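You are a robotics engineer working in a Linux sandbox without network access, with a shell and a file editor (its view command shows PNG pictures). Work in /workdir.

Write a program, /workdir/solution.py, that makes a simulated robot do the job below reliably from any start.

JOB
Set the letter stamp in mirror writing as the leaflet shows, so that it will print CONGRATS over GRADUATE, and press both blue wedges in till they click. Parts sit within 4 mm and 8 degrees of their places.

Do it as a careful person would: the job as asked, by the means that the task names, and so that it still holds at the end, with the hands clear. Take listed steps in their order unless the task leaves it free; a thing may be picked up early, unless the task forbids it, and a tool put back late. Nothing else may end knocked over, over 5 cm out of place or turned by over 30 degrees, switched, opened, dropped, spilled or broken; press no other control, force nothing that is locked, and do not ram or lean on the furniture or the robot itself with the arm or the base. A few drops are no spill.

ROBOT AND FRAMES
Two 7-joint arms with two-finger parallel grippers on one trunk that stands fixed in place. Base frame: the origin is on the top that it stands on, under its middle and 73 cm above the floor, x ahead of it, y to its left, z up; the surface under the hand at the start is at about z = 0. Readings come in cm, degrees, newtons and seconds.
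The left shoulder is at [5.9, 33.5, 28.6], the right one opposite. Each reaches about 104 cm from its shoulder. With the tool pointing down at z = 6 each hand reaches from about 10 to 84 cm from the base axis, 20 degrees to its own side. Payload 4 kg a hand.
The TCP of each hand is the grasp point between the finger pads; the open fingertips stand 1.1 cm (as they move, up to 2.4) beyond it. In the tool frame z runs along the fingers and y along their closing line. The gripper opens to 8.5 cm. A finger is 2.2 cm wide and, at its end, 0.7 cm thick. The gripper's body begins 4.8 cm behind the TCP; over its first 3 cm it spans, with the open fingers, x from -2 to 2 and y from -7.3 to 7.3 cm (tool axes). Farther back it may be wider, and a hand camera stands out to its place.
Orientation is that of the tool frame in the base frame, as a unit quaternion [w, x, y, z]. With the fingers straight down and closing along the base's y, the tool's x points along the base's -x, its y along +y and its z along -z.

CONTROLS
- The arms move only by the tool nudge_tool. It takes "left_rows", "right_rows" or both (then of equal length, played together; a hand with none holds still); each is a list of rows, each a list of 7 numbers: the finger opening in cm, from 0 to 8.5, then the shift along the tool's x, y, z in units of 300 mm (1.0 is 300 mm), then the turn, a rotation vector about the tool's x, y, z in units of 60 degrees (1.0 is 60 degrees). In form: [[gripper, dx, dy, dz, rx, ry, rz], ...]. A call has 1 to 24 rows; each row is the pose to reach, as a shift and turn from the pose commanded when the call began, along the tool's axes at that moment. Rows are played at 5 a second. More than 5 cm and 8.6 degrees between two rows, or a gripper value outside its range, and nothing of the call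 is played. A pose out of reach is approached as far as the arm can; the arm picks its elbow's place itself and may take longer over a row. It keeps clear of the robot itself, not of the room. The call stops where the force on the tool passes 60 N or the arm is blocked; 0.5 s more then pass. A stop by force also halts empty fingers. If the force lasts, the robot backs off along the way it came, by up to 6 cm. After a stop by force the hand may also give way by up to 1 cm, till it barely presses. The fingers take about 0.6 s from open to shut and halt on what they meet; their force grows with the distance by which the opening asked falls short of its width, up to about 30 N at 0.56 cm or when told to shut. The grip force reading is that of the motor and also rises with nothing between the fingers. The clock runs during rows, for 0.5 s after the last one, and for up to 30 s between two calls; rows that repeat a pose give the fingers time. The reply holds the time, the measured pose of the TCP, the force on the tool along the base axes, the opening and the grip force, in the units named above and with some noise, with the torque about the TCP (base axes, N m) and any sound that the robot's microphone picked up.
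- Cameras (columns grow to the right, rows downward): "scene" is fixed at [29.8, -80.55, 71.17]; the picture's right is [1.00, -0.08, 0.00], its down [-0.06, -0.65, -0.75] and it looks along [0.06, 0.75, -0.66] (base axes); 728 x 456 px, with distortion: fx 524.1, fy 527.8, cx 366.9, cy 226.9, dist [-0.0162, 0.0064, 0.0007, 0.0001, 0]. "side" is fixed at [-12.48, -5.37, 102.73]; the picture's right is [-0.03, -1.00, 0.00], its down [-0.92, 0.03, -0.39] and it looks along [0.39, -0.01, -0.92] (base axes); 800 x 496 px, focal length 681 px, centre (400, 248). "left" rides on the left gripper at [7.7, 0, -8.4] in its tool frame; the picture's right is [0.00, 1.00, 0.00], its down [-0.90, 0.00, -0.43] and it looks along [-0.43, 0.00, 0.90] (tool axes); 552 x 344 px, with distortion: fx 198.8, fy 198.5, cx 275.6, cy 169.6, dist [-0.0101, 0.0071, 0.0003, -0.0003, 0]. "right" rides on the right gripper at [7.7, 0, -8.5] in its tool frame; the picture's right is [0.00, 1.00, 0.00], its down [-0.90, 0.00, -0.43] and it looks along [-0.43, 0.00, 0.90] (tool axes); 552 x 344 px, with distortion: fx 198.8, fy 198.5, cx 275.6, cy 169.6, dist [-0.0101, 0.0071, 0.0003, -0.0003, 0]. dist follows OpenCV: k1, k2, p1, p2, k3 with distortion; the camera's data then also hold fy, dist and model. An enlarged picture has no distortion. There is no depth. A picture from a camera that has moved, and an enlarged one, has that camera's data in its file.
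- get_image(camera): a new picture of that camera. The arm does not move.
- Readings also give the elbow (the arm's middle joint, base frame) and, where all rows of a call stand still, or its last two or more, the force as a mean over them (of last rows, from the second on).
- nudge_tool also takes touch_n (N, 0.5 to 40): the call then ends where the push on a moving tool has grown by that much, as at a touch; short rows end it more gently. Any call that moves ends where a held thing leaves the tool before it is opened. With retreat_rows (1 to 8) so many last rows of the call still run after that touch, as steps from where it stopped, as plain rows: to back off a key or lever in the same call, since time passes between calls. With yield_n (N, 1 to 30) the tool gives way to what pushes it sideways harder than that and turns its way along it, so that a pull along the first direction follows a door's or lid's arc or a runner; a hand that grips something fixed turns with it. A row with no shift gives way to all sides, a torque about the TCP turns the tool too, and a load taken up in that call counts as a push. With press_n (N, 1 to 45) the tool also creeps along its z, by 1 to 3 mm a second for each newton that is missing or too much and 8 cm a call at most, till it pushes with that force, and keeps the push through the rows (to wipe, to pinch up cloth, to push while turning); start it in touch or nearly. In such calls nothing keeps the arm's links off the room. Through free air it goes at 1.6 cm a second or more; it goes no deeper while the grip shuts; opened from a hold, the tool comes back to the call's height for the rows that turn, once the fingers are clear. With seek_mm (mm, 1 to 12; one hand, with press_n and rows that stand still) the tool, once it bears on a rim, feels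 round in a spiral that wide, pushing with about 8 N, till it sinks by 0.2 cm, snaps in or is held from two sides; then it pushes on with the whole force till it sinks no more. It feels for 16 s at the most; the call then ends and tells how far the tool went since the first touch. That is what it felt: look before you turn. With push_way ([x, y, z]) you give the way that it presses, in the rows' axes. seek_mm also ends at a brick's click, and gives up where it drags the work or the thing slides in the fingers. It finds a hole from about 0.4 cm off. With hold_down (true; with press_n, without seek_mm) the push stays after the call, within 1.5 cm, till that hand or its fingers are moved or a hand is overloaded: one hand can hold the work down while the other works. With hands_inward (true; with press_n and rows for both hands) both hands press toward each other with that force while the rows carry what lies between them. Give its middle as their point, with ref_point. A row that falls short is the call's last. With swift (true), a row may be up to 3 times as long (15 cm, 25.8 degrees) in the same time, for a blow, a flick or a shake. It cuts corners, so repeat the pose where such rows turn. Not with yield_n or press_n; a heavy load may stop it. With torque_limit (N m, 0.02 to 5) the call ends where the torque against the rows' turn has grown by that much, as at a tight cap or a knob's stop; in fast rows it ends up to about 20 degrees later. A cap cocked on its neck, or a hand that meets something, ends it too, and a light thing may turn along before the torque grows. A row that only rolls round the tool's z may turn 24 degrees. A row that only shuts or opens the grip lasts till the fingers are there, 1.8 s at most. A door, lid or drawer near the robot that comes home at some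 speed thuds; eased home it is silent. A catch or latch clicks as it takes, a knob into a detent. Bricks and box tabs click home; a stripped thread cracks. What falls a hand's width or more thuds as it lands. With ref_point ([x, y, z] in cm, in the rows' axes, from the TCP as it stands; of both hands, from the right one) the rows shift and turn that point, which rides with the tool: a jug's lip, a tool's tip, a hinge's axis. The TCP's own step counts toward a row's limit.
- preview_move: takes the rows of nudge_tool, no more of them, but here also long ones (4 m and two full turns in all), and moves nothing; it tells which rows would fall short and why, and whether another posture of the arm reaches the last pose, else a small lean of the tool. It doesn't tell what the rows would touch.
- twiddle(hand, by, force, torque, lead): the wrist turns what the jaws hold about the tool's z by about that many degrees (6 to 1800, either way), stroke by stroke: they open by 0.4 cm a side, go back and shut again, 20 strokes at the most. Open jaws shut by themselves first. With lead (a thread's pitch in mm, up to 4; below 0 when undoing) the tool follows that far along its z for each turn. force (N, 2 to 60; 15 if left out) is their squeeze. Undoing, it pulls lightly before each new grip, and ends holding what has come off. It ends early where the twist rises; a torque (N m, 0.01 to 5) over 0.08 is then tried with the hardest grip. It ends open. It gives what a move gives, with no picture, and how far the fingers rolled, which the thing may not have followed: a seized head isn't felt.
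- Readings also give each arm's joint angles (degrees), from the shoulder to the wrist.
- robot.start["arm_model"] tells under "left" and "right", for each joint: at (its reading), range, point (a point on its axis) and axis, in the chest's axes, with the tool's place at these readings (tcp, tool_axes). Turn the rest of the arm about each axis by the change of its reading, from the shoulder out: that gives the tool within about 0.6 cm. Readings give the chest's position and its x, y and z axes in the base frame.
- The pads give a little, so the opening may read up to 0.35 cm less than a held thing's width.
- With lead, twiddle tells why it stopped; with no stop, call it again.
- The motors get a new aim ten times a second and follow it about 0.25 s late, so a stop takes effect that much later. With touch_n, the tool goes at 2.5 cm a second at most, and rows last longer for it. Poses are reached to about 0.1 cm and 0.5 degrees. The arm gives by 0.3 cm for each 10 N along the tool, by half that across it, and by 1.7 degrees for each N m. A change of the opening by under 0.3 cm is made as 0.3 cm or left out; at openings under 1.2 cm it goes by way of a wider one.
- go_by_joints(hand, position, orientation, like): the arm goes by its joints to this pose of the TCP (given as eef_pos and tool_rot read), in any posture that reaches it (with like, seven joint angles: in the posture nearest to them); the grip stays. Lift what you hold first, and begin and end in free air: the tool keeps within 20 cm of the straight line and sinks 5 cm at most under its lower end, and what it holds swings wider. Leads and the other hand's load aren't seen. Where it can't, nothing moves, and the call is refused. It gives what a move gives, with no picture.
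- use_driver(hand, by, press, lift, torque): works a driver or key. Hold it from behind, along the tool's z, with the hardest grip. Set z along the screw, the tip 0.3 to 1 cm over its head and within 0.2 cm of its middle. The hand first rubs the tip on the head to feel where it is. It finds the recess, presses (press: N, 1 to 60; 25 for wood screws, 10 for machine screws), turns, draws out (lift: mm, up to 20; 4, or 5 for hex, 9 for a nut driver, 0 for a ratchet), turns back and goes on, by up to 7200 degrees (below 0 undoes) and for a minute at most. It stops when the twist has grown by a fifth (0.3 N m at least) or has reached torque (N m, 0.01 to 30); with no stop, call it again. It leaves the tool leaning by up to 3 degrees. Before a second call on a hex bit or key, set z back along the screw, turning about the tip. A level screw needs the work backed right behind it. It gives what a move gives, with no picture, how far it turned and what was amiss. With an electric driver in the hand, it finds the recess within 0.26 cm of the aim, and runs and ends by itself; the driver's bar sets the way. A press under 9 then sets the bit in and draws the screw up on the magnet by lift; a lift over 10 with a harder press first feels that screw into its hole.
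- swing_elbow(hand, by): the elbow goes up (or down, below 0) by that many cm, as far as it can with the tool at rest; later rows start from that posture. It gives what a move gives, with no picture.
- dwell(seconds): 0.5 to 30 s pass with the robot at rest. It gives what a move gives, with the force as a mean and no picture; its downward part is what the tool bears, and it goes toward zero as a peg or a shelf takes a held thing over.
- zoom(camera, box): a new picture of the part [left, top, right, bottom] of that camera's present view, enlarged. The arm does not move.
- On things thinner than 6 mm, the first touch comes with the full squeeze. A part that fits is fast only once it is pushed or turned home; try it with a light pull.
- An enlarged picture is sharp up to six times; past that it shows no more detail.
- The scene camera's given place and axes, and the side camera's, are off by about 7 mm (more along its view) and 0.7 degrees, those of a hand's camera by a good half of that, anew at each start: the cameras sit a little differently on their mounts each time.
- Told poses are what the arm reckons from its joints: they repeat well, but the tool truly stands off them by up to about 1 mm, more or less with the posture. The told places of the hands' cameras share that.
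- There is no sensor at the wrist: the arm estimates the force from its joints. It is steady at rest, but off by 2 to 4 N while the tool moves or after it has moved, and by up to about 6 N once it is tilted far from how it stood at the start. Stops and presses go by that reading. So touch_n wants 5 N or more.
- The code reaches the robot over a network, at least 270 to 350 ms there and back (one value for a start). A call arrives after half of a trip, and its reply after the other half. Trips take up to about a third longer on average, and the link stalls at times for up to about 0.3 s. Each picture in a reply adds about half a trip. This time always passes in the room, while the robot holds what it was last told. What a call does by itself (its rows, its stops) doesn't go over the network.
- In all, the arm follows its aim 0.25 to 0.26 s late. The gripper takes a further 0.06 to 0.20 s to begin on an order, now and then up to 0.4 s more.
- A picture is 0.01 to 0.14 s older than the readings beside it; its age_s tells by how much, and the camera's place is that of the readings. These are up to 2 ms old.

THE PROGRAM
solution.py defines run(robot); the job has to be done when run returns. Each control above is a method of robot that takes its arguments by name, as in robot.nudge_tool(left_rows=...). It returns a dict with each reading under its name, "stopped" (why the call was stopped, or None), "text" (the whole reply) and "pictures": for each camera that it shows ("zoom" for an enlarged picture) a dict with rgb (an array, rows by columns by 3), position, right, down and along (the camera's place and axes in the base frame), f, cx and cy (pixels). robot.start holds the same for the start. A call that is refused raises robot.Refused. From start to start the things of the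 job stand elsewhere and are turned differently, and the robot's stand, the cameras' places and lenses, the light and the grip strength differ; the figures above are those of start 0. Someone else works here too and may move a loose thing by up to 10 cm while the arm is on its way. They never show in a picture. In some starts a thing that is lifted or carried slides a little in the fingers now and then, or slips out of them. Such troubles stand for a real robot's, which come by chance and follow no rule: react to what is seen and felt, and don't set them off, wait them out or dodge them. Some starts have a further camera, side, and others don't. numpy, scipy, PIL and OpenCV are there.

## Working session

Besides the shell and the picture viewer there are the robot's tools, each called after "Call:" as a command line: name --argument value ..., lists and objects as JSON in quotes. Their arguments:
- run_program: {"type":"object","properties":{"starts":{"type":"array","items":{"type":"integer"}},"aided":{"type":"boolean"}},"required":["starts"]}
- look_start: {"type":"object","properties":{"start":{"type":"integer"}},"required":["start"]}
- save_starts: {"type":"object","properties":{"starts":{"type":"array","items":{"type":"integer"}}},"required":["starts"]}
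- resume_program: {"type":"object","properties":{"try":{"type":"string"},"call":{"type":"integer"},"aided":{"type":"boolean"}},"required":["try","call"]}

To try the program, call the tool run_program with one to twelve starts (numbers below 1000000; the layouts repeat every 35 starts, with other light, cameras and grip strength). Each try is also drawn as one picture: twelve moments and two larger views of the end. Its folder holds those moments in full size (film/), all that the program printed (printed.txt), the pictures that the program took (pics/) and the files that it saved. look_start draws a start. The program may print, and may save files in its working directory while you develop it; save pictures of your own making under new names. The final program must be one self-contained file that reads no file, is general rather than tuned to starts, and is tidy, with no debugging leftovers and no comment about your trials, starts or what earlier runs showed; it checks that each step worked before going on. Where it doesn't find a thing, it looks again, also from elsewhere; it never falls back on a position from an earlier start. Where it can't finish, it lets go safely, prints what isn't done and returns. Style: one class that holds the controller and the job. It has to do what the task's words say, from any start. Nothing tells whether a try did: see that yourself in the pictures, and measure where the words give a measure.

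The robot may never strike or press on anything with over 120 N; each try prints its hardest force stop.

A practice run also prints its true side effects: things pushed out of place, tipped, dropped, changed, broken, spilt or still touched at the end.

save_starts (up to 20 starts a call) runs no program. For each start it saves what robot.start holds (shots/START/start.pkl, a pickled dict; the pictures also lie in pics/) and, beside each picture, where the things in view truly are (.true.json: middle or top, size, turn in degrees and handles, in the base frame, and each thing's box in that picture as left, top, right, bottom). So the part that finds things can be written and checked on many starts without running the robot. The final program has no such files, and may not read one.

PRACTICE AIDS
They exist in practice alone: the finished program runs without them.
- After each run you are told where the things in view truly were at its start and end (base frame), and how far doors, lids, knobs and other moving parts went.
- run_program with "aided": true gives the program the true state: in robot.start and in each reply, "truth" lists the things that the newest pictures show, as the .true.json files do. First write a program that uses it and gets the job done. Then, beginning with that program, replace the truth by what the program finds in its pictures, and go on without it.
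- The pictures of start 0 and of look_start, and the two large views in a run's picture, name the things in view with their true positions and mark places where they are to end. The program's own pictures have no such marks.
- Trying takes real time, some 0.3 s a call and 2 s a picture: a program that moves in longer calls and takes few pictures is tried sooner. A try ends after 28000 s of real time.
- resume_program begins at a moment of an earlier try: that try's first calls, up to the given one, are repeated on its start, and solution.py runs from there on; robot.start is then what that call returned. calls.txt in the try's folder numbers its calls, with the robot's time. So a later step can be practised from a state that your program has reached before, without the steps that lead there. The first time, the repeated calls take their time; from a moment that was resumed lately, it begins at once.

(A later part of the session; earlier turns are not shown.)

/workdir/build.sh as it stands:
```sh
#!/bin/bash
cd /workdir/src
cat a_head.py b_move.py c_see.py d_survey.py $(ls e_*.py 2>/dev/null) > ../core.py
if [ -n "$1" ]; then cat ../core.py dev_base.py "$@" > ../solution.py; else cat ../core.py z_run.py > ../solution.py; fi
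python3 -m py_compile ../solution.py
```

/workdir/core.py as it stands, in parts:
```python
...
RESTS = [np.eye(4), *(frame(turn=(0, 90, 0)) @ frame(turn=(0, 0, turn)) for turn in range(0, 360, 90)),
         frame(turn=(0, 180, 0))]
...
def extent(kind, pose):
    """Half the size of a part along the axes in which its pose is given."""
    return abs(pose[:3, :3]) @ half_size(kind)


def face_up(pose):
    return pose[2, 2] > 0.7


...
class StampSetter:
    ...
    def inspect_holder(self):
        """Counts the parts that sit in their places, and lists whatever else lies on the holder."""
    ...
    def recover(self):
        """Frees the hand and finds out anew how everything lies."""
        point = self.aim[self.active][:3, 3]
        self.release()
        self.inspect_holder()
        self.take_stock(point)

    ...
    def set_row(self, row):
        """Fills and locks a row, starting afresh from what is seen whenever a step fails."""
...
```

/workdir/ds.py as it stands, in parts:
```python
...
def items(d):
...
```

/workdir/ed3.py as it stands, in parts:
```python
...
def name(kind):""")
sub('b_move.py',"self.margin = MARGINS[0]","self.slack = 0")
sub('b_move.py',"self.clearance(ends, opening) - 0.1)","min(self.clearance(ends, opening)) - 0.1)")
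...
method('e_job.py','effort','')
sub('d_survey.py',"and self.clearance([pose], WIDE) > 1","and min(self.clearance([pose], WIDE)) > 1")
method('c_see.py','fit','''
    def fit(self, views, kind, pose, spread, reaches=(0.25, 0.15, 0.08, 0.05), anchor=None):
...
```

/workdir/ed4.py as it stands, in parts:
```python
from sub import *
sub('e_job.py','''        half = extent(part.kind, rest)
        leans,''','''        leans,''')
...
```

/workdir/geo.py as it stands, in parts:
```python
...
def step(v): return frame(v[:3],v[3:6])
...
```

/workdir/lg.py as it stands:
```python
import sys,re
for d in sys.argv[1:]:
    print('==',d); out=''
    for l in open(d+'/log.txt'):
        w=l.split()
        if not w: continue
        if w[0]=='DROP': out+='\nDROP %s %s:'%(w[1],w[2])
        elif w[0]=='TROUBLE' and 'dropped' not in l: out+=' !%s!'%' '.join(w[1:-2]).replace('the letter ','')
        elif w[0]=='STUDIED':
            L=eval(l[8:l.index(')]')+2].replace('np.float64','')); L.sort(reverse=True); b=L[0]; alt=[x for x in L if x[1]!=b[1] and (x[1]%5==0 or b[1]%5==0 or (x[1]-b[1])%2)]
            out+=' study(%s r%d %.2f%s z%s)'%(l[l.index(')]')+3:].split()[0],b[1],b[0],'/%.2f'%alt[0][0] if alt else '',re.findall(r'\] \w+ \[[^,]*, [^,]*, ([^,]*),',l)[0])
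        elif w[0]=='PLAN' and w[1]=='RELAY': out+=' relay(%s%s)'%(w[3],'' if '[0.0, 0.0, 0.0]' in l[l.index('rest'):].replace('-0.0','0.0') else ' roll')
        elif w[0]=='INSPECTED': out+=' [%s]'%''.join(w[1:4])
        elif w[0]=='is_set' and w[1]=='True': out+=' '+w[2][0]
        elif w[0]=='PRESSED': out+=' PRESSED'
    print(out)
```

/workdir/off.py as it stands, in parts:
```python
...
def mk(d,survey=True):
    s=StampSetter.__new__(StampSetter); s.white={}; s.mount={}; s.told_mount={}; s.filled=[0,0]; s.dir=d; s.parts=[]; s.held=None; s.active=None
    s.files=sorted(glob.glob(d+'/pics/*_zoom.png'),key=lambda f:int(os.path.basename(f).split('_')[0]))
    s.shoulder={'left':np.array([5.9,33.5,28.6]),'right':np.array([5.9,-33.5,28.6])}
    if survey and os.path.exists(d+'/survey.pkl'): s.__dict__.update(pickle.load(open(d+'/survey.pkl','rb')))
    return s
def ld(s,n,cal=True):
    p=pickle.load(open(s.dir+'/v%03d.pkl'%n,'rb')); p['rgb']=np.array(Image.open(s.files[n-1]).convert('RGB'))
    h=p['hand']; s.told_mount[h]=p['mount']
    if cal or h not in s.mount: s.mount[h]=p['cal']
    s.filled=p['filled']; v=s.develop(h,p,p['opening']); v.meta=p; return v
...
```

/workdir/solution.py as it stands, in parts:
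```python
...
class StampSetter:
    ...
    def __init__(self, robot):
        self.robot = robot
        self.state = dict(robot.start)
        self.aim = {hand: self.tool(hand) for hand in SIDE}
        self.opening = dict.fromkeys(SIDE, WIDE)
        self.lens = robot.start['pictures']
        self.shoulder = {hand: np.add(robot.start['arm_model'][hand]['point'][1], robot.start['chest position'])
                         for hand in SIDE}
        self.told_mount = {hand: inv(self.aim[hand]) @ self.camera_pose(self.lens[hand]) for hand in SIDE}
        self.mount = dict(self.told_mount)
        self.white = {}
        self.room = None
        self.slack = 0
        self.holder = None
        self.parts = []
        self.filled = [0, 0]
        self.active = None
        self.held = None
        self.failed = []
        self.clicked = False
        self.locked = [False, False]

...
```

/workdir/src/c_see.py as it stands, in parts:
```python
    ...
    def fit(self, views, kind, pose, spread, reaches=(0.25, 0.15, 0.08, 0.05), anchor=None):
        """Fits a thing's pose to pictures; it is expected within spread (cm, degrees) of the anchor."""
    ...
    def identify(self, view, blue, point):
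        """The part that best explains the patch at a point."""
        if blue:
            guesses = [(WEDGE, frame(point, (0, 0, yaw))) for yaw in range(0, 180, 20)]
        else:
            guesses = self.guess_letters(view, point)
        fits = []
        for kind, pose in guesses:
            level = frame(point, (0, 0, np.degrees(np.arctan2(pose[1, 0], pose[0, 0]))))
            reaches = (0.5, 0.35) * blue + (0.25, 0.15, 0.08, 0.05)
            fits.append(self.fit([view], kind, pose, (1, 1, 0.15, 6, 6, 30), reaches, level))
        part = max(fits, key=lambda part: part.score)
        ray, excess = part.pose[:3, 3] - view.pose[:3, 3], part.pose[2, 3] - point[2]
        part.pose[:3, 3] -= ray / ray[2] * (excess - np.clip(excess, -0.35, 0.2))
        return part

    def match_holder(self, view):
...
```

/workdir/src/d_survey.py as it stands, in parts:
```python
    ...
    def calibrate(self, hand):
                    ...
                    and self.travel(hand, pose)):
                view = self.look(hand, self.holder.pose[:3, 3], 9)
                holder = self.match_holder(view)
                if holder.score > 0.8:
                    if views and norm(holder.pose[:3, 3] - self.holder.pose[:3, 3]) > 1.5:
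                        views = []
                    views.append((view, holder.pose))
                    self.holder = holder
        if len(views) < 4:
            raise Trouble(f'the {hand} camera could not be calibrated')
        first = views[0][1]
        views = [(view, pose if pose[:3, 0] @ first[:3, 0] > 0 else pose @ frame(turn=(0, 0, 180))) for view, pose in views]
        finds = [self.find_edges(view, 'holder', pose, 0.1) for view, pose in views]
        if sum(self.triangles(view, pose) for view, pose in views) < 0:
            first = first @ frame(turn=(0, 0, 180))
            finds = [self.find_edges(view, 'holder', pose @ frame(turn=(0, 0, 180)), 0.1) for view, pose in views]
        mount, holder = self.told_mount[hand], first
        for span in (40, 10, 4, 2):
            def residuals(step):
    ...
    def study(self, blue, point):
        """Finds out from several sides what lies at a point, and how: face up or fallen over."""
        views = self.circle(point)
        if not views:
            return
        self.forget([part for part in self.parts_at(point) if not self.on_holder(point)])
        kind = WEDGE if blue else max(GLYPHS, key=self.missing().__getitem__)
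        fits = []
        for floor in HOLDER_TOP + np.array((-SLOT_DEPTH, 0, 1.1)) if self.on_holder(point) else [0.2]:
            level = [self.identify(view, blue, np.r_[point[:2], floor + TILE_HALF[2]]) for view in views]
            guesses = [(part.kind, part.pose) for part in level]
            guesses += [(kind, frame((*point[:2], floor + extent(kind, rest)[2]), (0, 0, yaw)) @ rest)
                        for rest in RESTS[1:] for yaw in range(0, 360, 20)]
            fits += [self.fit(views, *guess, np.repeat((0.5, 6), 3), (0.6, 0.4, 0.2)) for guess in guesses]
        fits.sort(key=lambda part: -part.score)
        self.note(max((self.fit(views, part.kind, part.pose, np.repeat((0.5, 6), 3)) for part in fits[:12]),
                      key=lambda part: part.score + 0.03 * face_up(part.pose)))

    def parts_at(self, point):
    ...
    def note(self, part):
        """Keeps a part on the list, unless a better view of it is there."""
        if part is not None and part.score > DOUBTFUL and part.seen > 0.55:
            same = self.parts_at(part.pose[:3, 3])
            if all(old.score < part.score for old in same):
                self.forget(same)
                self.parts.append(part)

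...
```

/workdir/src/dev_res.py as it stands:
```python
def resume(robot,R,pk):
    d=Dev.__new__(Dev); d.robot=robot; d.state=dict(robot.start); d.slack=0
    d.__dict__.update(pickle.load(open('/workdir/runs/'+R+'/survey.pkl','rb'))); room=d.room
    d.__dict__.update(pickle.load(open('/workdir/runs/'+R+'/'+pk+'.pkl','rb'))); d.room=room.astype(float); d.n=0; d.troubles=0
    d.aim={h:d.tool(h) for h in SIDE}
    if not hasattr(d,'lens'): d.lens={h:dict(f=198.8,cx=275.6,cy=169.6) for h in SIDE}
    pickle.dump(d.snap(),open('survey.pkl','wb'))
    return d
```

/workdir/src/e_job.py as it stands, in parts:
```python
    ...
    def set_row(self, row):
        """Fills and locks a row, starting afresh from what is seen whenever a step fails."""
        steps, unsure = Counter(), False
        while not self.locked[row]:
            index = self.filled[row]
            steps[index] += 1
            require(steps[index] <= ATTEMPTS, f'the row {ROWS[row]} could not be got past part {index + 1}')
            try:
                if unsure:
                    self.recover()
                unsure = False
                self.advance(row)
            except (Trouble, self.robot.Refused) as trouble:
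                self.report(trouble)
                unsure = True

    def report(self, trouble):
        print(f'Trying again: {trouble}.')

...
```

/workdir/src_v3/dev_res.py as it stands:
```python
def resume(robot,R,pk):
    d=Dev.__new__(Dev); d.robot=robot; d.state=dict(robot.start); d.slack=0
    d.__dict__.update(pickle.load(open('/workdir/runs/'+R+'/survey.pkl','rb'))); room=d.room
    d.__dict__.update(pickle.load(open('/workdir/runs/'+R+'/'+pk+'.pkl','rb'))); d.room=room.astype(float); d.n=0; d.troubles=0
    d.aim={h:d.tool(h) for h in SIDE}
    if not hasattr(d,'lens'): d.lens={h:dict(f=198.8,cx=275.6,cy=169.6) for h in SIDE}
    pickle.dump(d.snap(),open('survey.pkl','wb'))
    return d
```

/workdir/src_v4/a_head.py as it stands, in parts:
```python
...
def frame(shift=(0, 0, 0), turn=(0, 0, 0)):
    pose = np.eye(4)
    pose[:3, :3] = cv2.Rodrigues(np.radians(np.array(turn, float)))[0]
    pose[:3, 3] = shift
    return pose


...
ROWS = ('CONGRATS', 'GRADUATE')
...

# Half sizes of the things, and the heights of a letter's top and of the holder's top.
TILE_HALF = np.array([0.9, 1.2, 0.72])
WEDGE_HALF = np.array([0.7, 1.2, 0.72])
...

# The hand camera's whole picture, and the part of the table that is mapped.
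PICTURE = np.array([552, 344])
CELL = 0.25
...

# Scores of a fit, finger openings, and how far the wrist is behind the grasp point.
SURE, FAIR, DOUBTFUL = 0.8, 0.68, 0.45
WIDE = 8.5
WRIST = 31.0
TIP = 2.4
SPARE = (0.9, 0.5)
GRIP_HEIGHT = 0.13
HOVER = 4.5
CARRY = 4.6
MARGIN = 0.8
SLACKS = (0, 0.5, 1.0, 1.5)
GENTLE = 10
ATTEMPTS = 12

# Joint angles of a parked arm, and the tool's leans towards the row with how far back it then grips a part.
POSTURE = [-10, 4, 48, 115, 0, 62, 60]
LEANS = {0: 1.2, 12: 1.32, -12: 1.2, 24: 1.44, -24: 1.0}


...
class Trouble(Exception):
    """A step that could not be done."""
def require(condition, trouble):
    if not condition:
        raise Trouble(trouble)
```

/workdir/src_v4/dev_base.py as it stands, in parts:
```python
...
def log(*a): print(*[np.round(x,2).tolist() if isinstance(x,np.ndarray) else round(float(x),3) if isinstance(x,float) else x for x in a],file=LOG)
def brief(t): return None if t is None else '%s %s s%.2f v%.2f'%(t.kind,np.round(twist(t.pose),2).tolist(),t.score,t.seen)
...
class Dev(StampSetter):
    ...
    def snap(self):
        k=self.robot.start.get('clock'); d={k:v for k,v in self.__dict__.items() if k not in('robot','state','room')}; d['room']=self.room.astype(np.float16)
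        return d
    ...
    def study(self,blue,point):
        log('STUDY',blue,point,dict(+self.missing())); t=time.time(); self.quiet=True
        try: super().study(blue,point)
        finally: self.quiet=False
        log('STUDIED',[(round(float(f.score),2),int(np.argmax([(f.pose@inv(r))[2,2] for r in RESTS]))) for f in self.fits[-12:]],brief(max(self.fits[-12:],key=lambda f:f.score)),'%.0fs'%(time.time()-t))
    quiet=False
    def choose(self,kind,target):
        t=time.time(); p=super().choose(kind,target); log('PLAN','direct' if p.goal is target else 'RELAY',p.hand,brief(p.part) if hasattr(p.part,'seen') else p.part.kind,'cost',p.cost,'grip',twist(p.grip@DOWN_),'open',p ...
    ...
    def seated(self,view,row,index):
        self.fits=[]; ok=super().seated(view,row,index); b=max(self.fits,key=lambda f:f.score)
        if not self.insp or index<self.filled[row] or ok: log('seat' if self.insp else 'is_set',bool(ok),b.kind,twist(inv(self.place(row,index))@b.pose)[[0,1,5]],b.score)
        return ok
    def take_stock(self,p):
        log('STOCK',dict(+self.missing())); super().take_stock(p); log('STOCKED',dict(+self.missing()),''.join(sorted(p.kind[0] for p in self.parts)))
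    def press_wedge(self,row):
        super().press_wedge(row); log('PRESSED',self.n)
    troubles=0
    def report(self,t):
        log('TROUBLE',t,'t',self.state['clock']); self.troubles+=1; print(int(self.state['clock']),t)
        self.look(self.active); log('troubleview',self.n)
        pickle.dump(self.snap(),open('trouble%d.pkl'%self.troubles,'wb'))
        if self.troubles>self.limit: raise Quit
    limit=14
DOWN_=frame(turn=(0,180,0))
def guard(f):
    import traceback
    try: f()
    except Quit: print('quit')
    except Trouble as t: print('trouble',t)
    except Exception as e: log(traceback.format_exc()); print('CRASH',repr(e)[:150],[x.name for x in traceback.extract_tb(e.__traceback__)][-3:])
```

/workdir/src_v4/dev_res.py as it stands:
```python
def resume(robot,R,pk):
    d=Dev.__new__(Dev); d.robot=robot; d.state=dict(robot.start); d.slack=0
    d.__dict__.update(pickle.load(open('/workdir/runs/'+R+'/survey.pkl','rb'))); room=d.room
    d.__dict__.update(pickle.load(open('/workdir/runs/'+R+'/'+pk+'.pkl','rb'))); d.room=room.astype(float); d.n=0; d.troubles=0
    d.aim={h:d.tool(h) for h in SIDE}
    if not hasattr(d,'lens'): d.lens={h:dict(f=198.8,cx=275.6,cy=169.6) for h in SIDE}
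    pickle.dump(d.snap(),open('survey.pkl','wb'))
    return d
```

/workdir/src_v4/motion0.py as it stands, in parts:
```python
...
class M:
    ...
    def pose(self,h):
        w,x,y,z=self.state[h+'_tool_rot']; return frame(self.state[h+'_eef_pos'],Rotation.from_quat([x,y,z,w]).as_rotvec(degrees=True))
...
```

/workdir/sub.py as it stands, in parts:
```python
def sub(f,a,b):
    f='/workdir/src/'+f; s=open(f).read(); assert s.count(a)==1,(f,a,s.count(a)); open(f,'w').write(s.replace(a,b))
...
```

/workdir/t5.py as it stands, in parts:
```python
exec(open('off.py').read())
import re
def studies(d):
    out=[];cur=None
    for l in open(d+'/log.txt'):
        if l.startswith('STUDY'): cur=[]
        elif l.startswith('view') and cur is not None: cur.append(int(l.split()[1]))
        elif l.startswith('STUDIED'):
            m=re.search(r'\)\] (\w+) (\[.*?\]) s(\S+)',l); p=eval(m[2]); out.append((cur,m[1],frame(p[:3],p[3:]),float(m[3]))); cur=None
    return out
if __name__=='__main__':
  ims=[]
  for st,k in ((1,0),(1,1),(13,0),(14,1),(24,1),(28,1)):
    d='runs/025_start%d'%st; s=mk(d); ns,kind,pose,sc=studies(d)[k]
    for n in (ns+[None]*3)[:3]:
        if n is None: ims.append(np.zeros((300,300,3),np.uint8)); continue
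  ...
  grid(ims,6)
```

View /workdir/v/a.png

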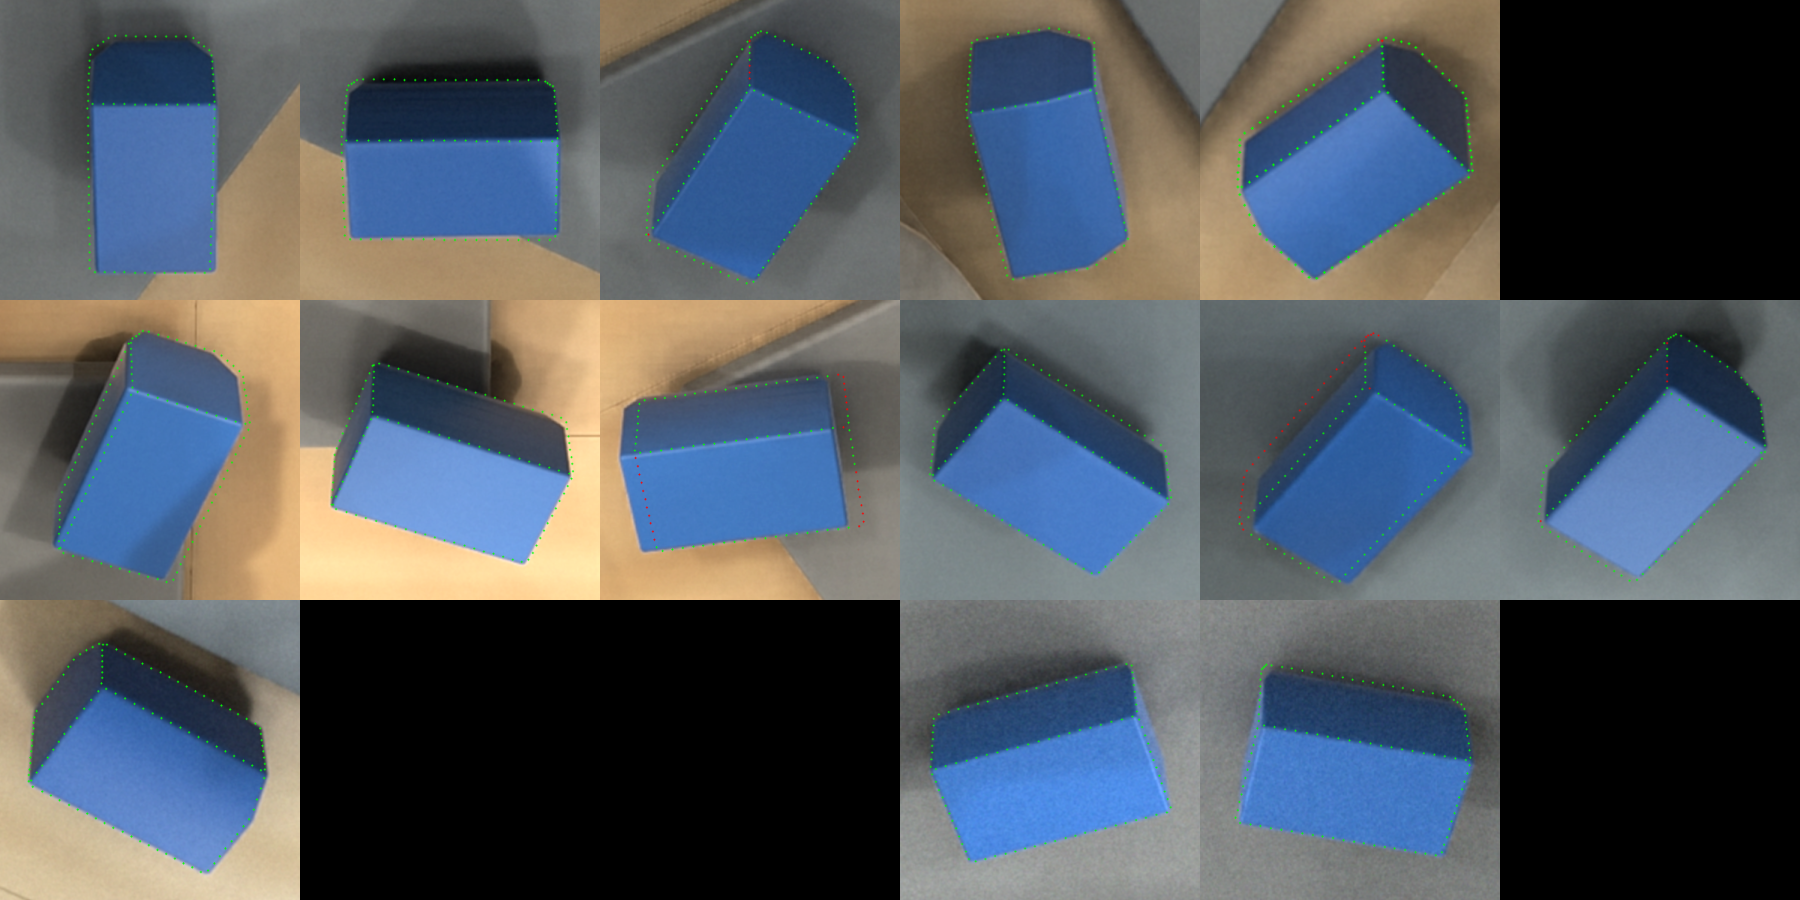

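```bash
cd /workdir && cat > p.py <<'E'
from sub import *
sub('d_survey.py','''        self.note(max((self.fit(views, part.kind, part.pose, np.repeat((0.5, 6), 3)) for part in fits[:12]),
                      key=lambda part: part.score + 0.03 * face_up(part.pose)))
''','''        fits = [self.fit(views, part.kind, part.pose, np.repeat((0.5, 6), 3)) for part in fits[:12]]
        # The pictures agree only to a millimetre or so, which must not count against a fit.
        for part in fits:
            part.score = np.mean([self.fit([view], part.kind, part.pose, np.repeat((0.1, 0.1), 3), (0.2, 0.08)).score
                                  for view in views])
        part = max(fits, key=lambda part: part.score + 0.03 * face_up(part.pose))
        self.keep_height(views[0], part, extent(part.kind, part.pose)[2] - 0.1, np.inf)
        self.note(part)
''')
sub('c_see.py','''        ray, excess = part.pose[:3, 3] - view.pose[:3, 3], part.pose[2, 3] - point[2]
        part.pose[:3, 3] -= ray / ray[2] * (excess - np.clip(excess, -0.35, 0.2))
        return part
''','''        self.keep_height(view, part, point[2] - 0.35, point[2] + 0.2)
        return part

    @staticmethod
    def keep_height(view, part, low, high):
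        """Shifts a fitted part along the line of sight, which one picture fixes poorly, to a possible height."""
        ray, height = part.pose[:3, 3] - view.pose[:3, 3], part.pose[2, 3]
        part.pose[:3, 3] += ray / ray[2] * (np.clip(height, low, high) - height)
''')
E
python3 p.py && cat > t6.py <<'E'
exec(open('t5.py').read().split("if __name__")[0])
from multiprocessing import Pool
cv2.setNumThreads(1)
def pts(d):
    return [(l.split()[1]=='True',np.array(eval(re.search(r'\[.*?\]',l)[0])),eval(l[l.index('{'):])) for l in open(d+'/log.txt') if l.startswith('STUDY')]
def one(a):
    d,k=a; s=mk(d); ns,kind,pose,sc=studies(d)[k]; blue,point,miss=pts(d)[k]
    if not ns: return ''
    views=[ld(s,n) for n in ns]; s.holder=SimpleNamespace(pose=views[0].meta['holder']); s.parts=[]
    s.circle=lambda p:views; s.missing=lambda:Counter(miss)
    import builtins
    got={}
    def mymax(*a,**k):
        if len(a)==1 and isinstance(a[0],list) and len(a[0])==12: got['f']=a[0]
        return builtins.max(*a,**k)
    globals()['max']=mymax
    s.study(blue,point); 
    r=lambda P:int(np.argmax([(P@inv(x))[2,2] for x in RESTS]))
    best={}
    for f in got['f']:
        q=r(f.pose); q={3:1,4:2}.get(q,q); best[q]=builtins.max(best.get(q,0),round(float(f.score),2))
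    p=s.parts[0] if s.parts else None
    return '%s %d views %d old %s r%d %.2f z%.2f | new %s %s'%(d[5:],k,len(ns),kind,r(pose),sc,pose[2,3],p and '%s r%d z%.2f'%(p.kind,r(p.pose),p.pose[2,3]),sorted(best.items(),key=lambda x:-x[1]))
jobs=[(d,k) for g in sys.argv[1:] for d in sorted(glob.glob(g)) for k in range(min(5,len(studies(d))))]
with Pool(2) as P:
    for o in P.imap(one,jobs): print(o,flush=True)
E
time OMP_NUM_THREADS=1 OPENBLAS_NUM_THREADS=1 python3 t6.py 'runs/025_*' 'runs/024_*' 'runs/022_*' 'runs/020_*'
```

```text
025_start1 0 views 3 old wedge r0 0.65 z1.05 | new wedge r0 z1.05 [(0, 0.94), (1, 0.7)]
025_start1 1 views 2 old wedge r1 0.80 z0.59 | new wedge r3 z0.61 [(1, 0.98), (0, 0.75)]
025_start13 0 views 3 old wedge r0 0.60 z0.99 | new wedge r0 z0.99 [(0, 0.93), (1, 0.61), (5, 0.46)]
025_start13 1 views 3 old wedge r0 0.59 z0.94 | new wedge r0 z0.94 [(0, 0.98), (1, 0.69)]
025_start14 0 views 3 old wedge r0 0.70 z1.37 | new wedge r0 z1.37 [(0, 0.95), (1, 0.64)]
025_start14 1 views 3 old wedge r0 0.54 z1.34 | new wedge r0 z1.34 [(0, 0.95), (1, 0.64)]
025_start18 0 views 3 old wedge r0 0.85 z1.09 | new wedge r0 z1.09 [(0, 0.91), (1, 0.71)]
025_start18 1 views 3 old wedge r0 0.91 z1.28 | new wedge r0 z1.28 [(0, 0.93), (1, 0.63)]
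025_start23 0 views 3 old wedge r0 0.94 z1.07 | new wedge r0 z1.07 [(0, 0.97), (1, 0.67)]
025_start23 1 views 3 old wedge r0 0.93 z1.09 | new wedge r0 z1.09 [(0, 0.95), (1, 0.64)]
025_start24 0 views 3 old wedge r0 0.86 z0.88 | new wedge r0 z0.89 [(0, 0.92), (1, 0.76)]
025_start24 1 views 1 old wedge r1 1.00 z0.18 | new wedge r3 z0.63 [(1, 1.0), (0, 0.75)]
025_start26 0 views 3 old wedge r0 0.93 z0.98 | new wedge r0 z0.98 [(0, 0.98), (1, 0.65)]
025_start26 1 views 2 old wedge r0 0.92 z0.73 | new wedge r0 z0.91 [(0, 0.99), (1, 0.77)]
025_start27 0 views 2 old wedge r0 0.90 z0.65 | new wedge r0 z0.65 [(0, 0.91), (1, 0.72)]
025_start27 1 views 3 old wedge r0 0.94 z1.05 | new wedge r0 z1.05 [(0, 0.99), (1, 0.73)]
025_start28 0 views 3 old wedge r0 0.78 z0.69 | new wedge r0 z0.69 [(0, 0.86), (1, 0.65)]
025_start28 1 views 2 old wedge r0 0.77 z1.03 | new wedge r0 z1.03 [(0, 0.77), (1, 0.61)]
025_start3 0 views 3 old wedge r0 0.93 z0.59 | new wedge r0 z0.63 [(0, 0.93), (1, 0.65)]
025_start3 1 views 2 old wedge r0 0.92 z0.60 | new wedge r0 z0.64 [(0, 0.97), (1, 0.73)]
025_start33 0 views 3 old wedge r0 0.80 z0.81 | new wedge r0 z0.96 [(0, 0.9), (1, 0.75)]
025_start33 1 views 3 old wedge r0 0.88 z0.92 | new wedge r0 z0.92 [(0, 0.91), (1, 0.63)]
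025_start34 0 views 3 old wedge r0 0.87 z0.72 | new wedge r0 z0.72 [(0, 0.97), (1, 0.76)]
025_start34 1 views 2 old wedge r0 0.88 z0.95 | new wedge r0 z0.95 [(0, 0.91), (1, 0.75)]
024_start59 0 views 2 old wedge r5 0.77 z0.92 | new wedge r3 z0.77 [(1, 0.85)]
024_start59 1 views 3 old wedge r1 0.80 z1.10 | new wedge r3 z1.11 [(1, 0.84), (0, 0.75)]
024_start59 2 views 3 old wedge r0 0.96 z1.07 | new wedge r0 z1.07 [(0, 0.98), (1, 0.67)]
024_start71 0 views 3 old U r2 0.66 z1.55 | new U r2 z1.55 [(2, 0.67)]
024_start71 1 views 3 old U r0 0.93 z1.05 | new U r0 z1.05 [(0, 0.93), (5, 0.54), (1, 0.47), (2, 0.46)]
024_start71 2 views 3 old wedge r3 0.77 z1.07 | new wedge r3 z1.08 [(1, 0.9), (0, 0.77)]
024_start71 3 views 3 old wedge r0 0.93 z1.03 | new wedge r0 z1.03 [(0, 0.94), (1, 0.64)]
024_start90 0 views 3 old N r5 0.85 z0.99 | new N r5 z0.99 [(5, 0.86), (1, 0.59)]
024_start90 1 views 3 old N r3 0.66 z1.21 | new N r1 z1.20 [(1, 0.73), (5, 0.52), (2, 0.44)]
024_start90 2 views 3 old N r3 0.74 z1.24 | new N r3 z1.24 [(1, 0.75), (5, 0.45)]
024_start90 3 views 3 old N r0 0.81 z1.08 | new N r0 z1.08 [(0, 0.81), (5, 0.44), (1, 0.37)]
024_start90 4 views 2 old wedge r0 0.84 z2.21 | new wedge r0 z2.21 [(0, 0.86), (1, 0.69)]
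022_start29 0 views 3 old S r3 0.67 z1.29 | new S r3 z1.29 [(1, 0.72)]
022_start29 1 views 3 old S r0 0.94 z1.12 | new S r0 z1.12 [(0, 0.94), (1, 0.54), (5, 0.5)]
022_start33 0 views 3 old D r1 0.69 z1.20 | new D r3 z1.20 [(1, 0.71), (2, 0.43)]
022_start33 1 views 3 old T r0 0.86 z1.14 | new T r0 z1.14 [(0, 0.85), (2, 0.45), (1, 0.36), (5, 0.32)]
022_start33 2 views 3 old T r0 0.91 z1.00 | new T r0 z1.00 [(0, 0.91), (1, 0.52), (2, 0.44)]
022_start33 3 views 3 old D r1 0.48 z1.17 | new D r1 z1.15 [(1, 0.5), (2, 0.47)]
022_start33 4 views 3 old T r0 0.84 z1.15 | new T r0 z1.15 [(0, 0.85), (2, 0.45), (1, 0.35), (5, 0.33)]
022_start34 0 views 3 old wedge r1 0.83 z2.01 | new wedge r3 z2.02 [(1, 0.96)]
022_start34 1 views 3 old wedge r3 0.86 z1.99 | new wedge r3 z2.00 [(1, 0.97)]
022_start34 2 views 3 old wedge r0 0.87 z1.08 | new wedge r0 z1.08 [(0, 0.96), (1, 0.68)]
022_start58 0 views 3 old U r0 0.80 z1.97 | new U r0 z1.97 [(0, 0.8), (1, 0.42), (2, 0.37)]
020_start16 0 views 3 old T r2 0.65 z2.49 | new T r2 z2.49 [(2, 0.65)]
020_start16 1 views 3 old T r0 0.91 z1.10 | new T r0 z1.10 [(0, 0.93), (5, 0.53), (1, 0.48)]
020_start16 2 views 3 old A r0 0.85 z1.09 | new A r0 z1.09 [(0, 0.88), (1, 0.54), (5, 0.46)]
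020_start17 0 views 3 old wedge r1 0.70 z2.25 | new wedge r1 z2.25 [(1, 0.94)]
020_start17 1 views 3 old wedge r1 0.75 z2.28 | new wedge r1 z2.27 [(1, 0.93)]
020_start17 2 views 3 old wedge r1 0.72 z1.05 | new wedge r3 z1.07 [(1, 0.85)]
020_start17 3 views 3 old wedge r0 0.87 z1.03 | new wedge r0 z1.03 [(0, 0.95), (1, 0.67)]
real	3m23.214s
user	6m38.369s
sys	0m3.096s
```

```bash
cd /workdir && grep -n "110[4-9]\.[0-9]" runs/024_start90/calls.txt | cut -c1-140; grep TROUBLE runs/024_start90/log.txt | head -5
cat > src/dev_t.py <<'E'
def run(robot):
    d=resume(robot,'024_start90','trouble4')
    def go():
        d.recover(); d.set_row(1); print(d.inspect_holder())
    guard(go)
E
./build.sh dev_res.py dev_t.py
```

```text
590:590 1104.8 s nudge_tool
591:591 1106.2 s nudge_tool
592:592 1106.8 s zoom
593:593 1107.4 s zoom
TROUBLE the letter N did not get to its place t 249.0
TROUBLE the letter N did not get to its place t 303.7
TROUBLE the letter G was not caught between the fingers t 744.8
TROUBLE a wedge is not in its place t 1106.2
TROUBLE no way was found to grip a wedge t 1173.5
```

Call:
resume_program --try "024_start90" --call 593

```text
start 90: the program ran to its end; ended at 1289 s after 66 calls; force stops 0; side effects: none; picture: runs/026_start90/film.png
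truly, at the start (base frame, cm): stamp holder middle [42.1, 19.5, 1.2], turned -165.0 degrees; letter c tile middle [43.0, -1.1, 1.1], turned 160.0 degrees; letter o tile middle [27.0, 13.0, 1.3], turned -24.0 degrees; letter n tile middle [37.5, 34.4, 1.3], turned -82.0 degrees; letter g tile middle [47.6, -18.0, 0.9], turned -13.0 degrees; letter r tile middle [38.9, -27.3, 1.3], turned -80.0 degrees; letter a tile middle [25.8, -22.1, 1.3], turned -154.0 degrees; letter t tile middle [19.6, -18.5, 1.2], turned -131.0 degrees; letter s tile middle [13.3, -14.3, 0.9], turned 17.0 degrees; letter g tile middle [40.5, -34.3, 0.9], turned -84.0 degrees; letter r tile middle [26.5, -17.6, 1.3], turned 83.0 degrees; letter a tile middle [16.0, -24.0, 0.9], turned 96.0 degrees; letter d tile middle [25.5, 7.2, 1.3], turned 106.0 degrees; letter u tile middle [27.7, 0.2, 1.3], turned -12.0 degrees; letter a tile middle [31.7, 8.5, 1.3], turned 85.0 degrees; letter t tile middle [21.9, 29.6, 1.3], turned 86.0 degrees
truly, at the end (base frame, cm): stamp holder middle [42.1, 19.6, 1.2], turned -165.0 degrees; letter c tile middle [35.8, 15.6, 2.2], turned -165.0 degrees; letter o tile middle [37.5, 16.1, 2.2], turned 15.0 degrees; letter n tile middle [39.3, 16.6, 2.2], turned 15.0 degrees; letter g tile middle [34.7, 20.0, 2.2], turned -165.0 degrees; letter r tile middle [42.7, 17.5, 2.2], turned -165.0 degrees; letter a tile middle [38.1, 20.9, 2.2], turned -165.0 degrees; letter t tile middle [46.2, 18.4, 2.1], turned -165.0 degrees; letter s tile middle [48.0, 18.9, 2.1], turned -165.0 degrees; letter g tile middle [41.0, 17.1, 2.2], turned -165.0 degrees; letter r tile middle [36.4, 20.4, 2.2], turned -165.0 degrees; letter a tile middle [43.3, 22.3, 2.2], turned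 -165.0 degrees; letter d tile middle [39.9, 21.3, 2.2], turned -165.0 degrees; letter u tile middle [41.6, 21.8, 2.2], turned -165.0 degrees; letter a tile middle [44.5, 18.0, 2.2], turned -165.0 degrees; letter t tile middle [45.1, 22.8, 2.2], turned -166.0 degrees
18
```

```bash
cd /workdir && python3 lg.py runs/026_*; grep "^PLAN" runs/026_start90/log.txt | cut -c1-220; cat runs/026_start90/printed.txt
```

```text
== runs/026_start90
 study(wedge r3 0.85 z2.13) [17[9,8]] study(wedge r3 0.84 z2.11) [17[9,8]] relay(wedge) [17[9,8]] w PRESSED [18[9,9]]
PLAN RELAY left wedge [48.73, 23.98, 2.19, 17.53, 0.67, 6.27] s0.86 v1.00 cost 4.377 grip [0.0, 1.64, 2.87, -19.61, 19.61, 88.44] open 2.3 slack 0.5 rest [0.0, 0.0, 0.0] 32.2s
PLAN direct left wedge [28.05, 9.01, 1.15, -0.19, -0.08, 89.84] s1.00 v1.00 cost 1.165 grip [0.24, 0.0, 2.65, 0.0, 24.0, 0.0] open 3.3 slack 0 rest [0.0, 0.0, 0.0] 1.3s
18
```

```bash
cd /workdir && ls; ls v | head -50; ls runs | head -12; ls runs/001*/pics | head -30
```

```text
__pycache__
ba0.py
ba1.py
ba1w.py
ba1w2.py
build.sh
cal0.pkl
col0.py
common.py
core.py
ds.py
ed1.py
ed2.py
ed3.py
ed4.py
explore_base.py
geo.py
hand0.py
ja.py
let0.py
let1.py
letters.pkl
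lg.py
mont.py
nc.py
o1
o2
off.py
p.py
pics
pr.py
runs
seg.py
shots
solution.py
src
src_v1
src_v2
src_v3
src_v4
start0
sub.py
t.py
t1.py
t2.py
t3.py
t4.py
t5.py
t6.py
t7.py
t_see.py
tr.py
v
wedges.pkl
wr.pkl
zs.pkl
zs.py
R.pkl
a.png
all.png
b.png
leaf.png
m.png
m1.png
m2.png
side0.png
side12.png
side18.png
side6.png
sideb0.png
sideb12.png
sideb24.png
002_start0
004_start3
005_start0
006_start0
007_start0
008_start1
008_start11
008_start20
008_start24
008_start26
008_start5
009_start0ls: cannot access 'runs/001*/pics': No such file or directory
```

View /workdir/v/leaf.png

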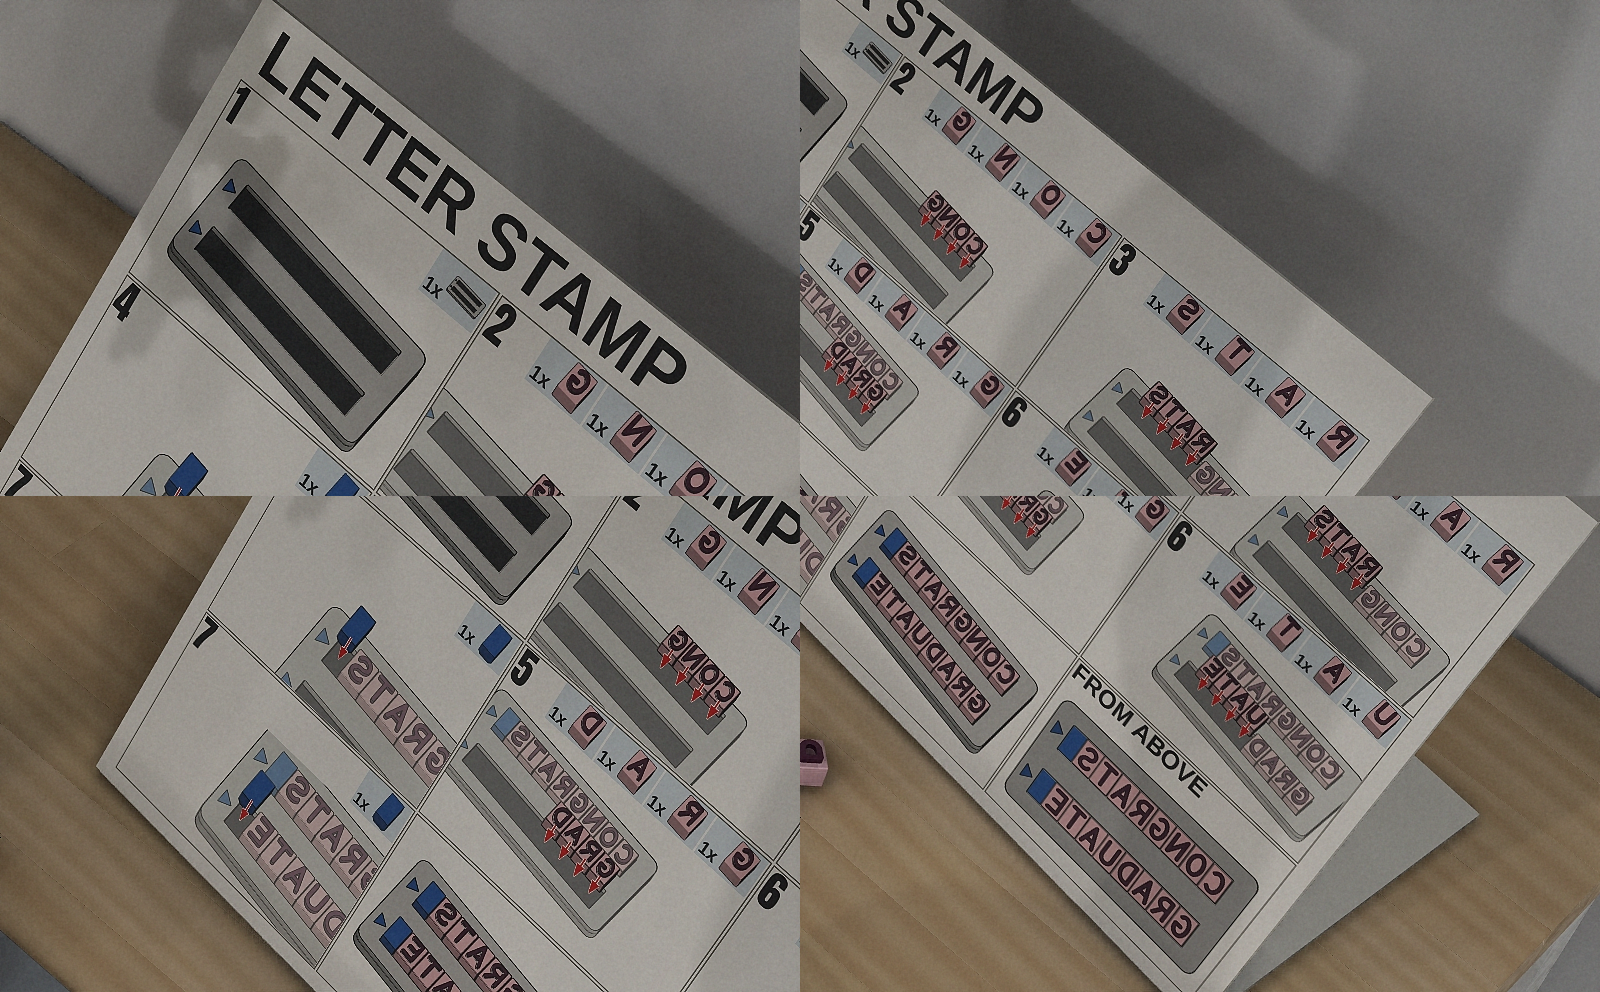

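```bash
cd /workdir && cat > p.py <<'E'
from sub import *
sub('a_head.py','''# Half sizes of the things, and the heights of a letter's top and of the holder's top.
''','''# The shapes of the things: half sizes, heights, and places in the holder's frame.
''')
sub('a_head.py','''# The hand camera's whole picture, and the part of the table that is mapped.
''','''# The hand camera's whole picture, the mapped part of the table, and how far to its side a hand looks over it.
''')
sub('a_head.py','''# Scores of a fit, finger openings, and how far the wrist is behind the grasp point.
SURE, FAIR, DOUBTFUL = 0.8, 0.68, 0.45
WIDE = 8.5
WRIST = 31.0
TIP = 2.4
SPARE = (0.9, 0.5)
GRIP_HEIGHT = 0.13
HOVER = 4.5
CARRY = 4.6
MARGIN = 0.8
SLACKS = (0, 0.5, 1.0, 1.5)
GENTLE = 10
ATTEMPTS = 12

# Joint angles of a parked arm, and the tool's leans towards the row with how far back it then grips a part.
POSTURE = [-10, 4, 48, 115, 0, 62, 60]
LEANS = {0: 1.2, 12: 1.32, -12: 1.2, 24: 1.44, -24: 1.0}
''','''SURE, FAIR, DOUBTFUL = 0.8, 0.68, 0.45  # scores of a fit
WIDE = 8.5                              # the fingers' full opening
WRIST = 31.0                            # from the wrist to the grasp point
TIP = 2.4                               # from the grasp point to the tips of the gripping fingers
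SPARE = (0.9, 0.5)                      # how much wider than a part the fingers come in
GRIP_HEIGHT = 0.13                      # of the fingertips over a part's middle
HOVER = 4.5                             # how far over a grip the hand stops to look
CARRY = 4.6                             # the least height of a carried part
MARGIN = 0.8                            # kept free round what is only roughly mapped
SLACKS = (0, 0.5, 1.0, 1.5)             # how far the margins are eased, step by step, where no grip is found
GENTLE = 10                             # the push in N that ends a move near things
ATTEMPTS = 20                           # moves and retries for one place in a row
POSTURE = [-10, 4, 48, 115, 0, 62, 60]  # the joint angles of a parked arm

# The tool's leans along the row, each with how far behind a part's front it then grips.
LEANS = {0: 1.2, 12: 1.32, -12: 1.2, 24: 1.44, -24: 1.0}
''')
sub('a_head.py','''        self.robot = robot
''','''        self.robot = robot
        # A picture that shows nothing usable ends in a ValueError, which is no worse than a failed step.
        self.troubles = (Trouble, ValueError, robot.Refused)
''')
sub('e_job.py','''            except (Trouble, self.robot.Refused) as trouble:
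                self.report(trouble)''','''            except self.troubles as trouble:
                self.report(trouble)''')
sub('e_job.py','''        except (Trouble, self.robot.Refused) as trouble:
            unfinished = ' and '.join(word for word, locked in zip(ROWS, self.locked) if not locked)
            print(f'Stopped: {trouble}. Not set and locked: {unfinished or "see the holder"}.')
        finally:
            with contextlib.suppress(Trouble, self.robot.Refused):
''','''        except self.troubles as trouble:
            print(f'Stopped: {trouble}.')
            for word, count, locked in zip(ROWS, self.filled, self.locked):
                if not locked:
                    print(f'Not done: the row {word} is not locked; letters still to set: {word[count:] or "none"}.')
        finally:
            with contextlib.suppress(*self.troubles):
''')
sub('d_survey.py','''        if len(views) < 4:
            raise Trouble(f'the {hand} camera could not be calibrated')
''','''        require(len(views) >= 4, f'the {hand} camera could not be calibrated')
''')
sub('dev_base.py',"    troubles=0\n","    ntroubles=0\n")
sub('dev_base.py',"self.troubles+=1; print(int(self.state['clock']),t)","self.ntroubles+=1; print(int(self.state['clock']),t if isinstance(t,Trouble) else repr(t))\n        if isinstance(t,ValueError): import traceback; log(traceback.format_exc())")
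sub('dev_base.py',"open('trouble%d.pkl'%self.troubles,'wb'))\n        if self.troubles>self.limit","open('trouble%d.pkl'%self.ntroubles,'wb'))\n        if self.ntroubles>self.limit")
sub('dev_base.py',"not in('robot','state','room')","not in('robot','state','room','troubles')")
sub('dev_base.py',"limit=14","limit=25")
sub('dev_base.py',"""log('STUDIED',[(round(float(f.score),2),int(np.argmax([(f.pose@inv(r))[2,2] for r in RESTS]))) for f in self.fits[-12:]],brief(max(self.fits[-12:],key=lambda f:f.score)),""","""log('STUDIED',[(round(float(f.score),2),int(np.argmax([(f.pose@inv(r))[2,2] for r in RESTS]))) for f in [self.noted]],brief(self.noted),""")
sub('dev_base.py',"    quiet=False\n","    quiet=False\n    def note(self,p):\n        self.noted=p or getattr(self,'noted',None); super().note(p)\n")
sub('dev_res.py',"d.troubles=0","d.ntroubles=0; d.troubles=(Trouble,ValueError,robot.Refused)")
E
python3 p.py && ./build.sh && awk 'length>120{print FILENAME": "FNR": "length}' src/[a-e]_*.py; python3 -m pyflakes solution.py 2>&1 | head; for w in $(grep -oE "^[A-Z_]+" solution.py | sort -u); do c=$(grep -cw $w solution.py); [ $c -lt 2 ] && echo unused $w; done; for w in $(grep -oP "def \K\w+" solution.py); do c=$(grep -cw $w solution.py); [ $c -lt 2 ] && echo unused $w; done; wc -l solution.py
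```

```text
python3.13: No module named pyflakes
unused L
unused __init__
1454 solution.pyTraceback (most recent call last):
  File "/workdir/p.py", line 42, in <module>
    sub('a_head.py','''        self.robot = robot
    ~~~^^^^^^^^^^^^^^^^^^^^^^^^^^^^^^^^^^^^^^^^^^
    ''','''        self.robot = robot
    ^^^^^^^^^^^^^^^^^^^^^^^^^^^^^^^^^
            # A picture that shows nothing usable ends in a ValueError, which is no worse than a failed step.
            ^^^^^^^^^^^^^^^^^^^^^^^^^^^^^^^^^^^^^^^^^^^^^^^^^^^^^^^^^^^^^^^^^^^^^^^^^^^^^^^^^^^^^^^^^^^^^^^^^
            self.troubles = (Trouble, ValueError, robot.Refused)
            ^^^^^^^^^^^^^^^^^^^^^^^^^^^^^^^^^^^^^^^^^^^^^^^^^^^^
    ''')
    ^^^^
  File "/workdir/sub.py", line 2, in sub
    f='/workdir/src/'+f; s=open(f).read(); assert s.count(a)==1,(f,a,s.count(a)); open(f,'w').write(s.replace(a,b))
                                                  ^^^^^^^^^^^^^
AssertionError: ('/workdir/src/a_head.py', '        self.robot = robot\n', 0)
```

```bash
cd /workdir && python3 - <<'E'
s=open('p.py').read()
i=s.index("sub('a_head.py','''        self.robot = robot")
open('p.py','w').write("from sub import *\n"+s[i:].replace("sub('a_head.py'","sub('b_move.py'",1))
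E
python3 p.py && ./build.sh && awk 'length>120{print FILENAME": "FNR": "length}' src/[a-e]_*.py; for w in $(grep -oE "^[A-Z_]+" solution.py | sort -u); do c=$(grep -cw $w solution.py); [ $c -lt 2 ] && echo unused $w; done; for w in $(grep -oP "def \K\w+" solution.py); do c=$(grep -cw $w solution.py); [ $c -lt 2 ] && echo unused $w; done; wc -l solution.py
```

```text
src/c_see.py: 188: 123
src/c_see.py: 189: 122
src/d_survey.py: 34: 121
src/d_survey.py: 91: 124
src/d_survey.py: 161: 122
src/d_survey.py: 185: 124
src/d_survey.py: 250: 126
src/e_job.py: 55: 123
src/e_job.py: 151: 121
unused L
unused __init__
1349 solution.py
```

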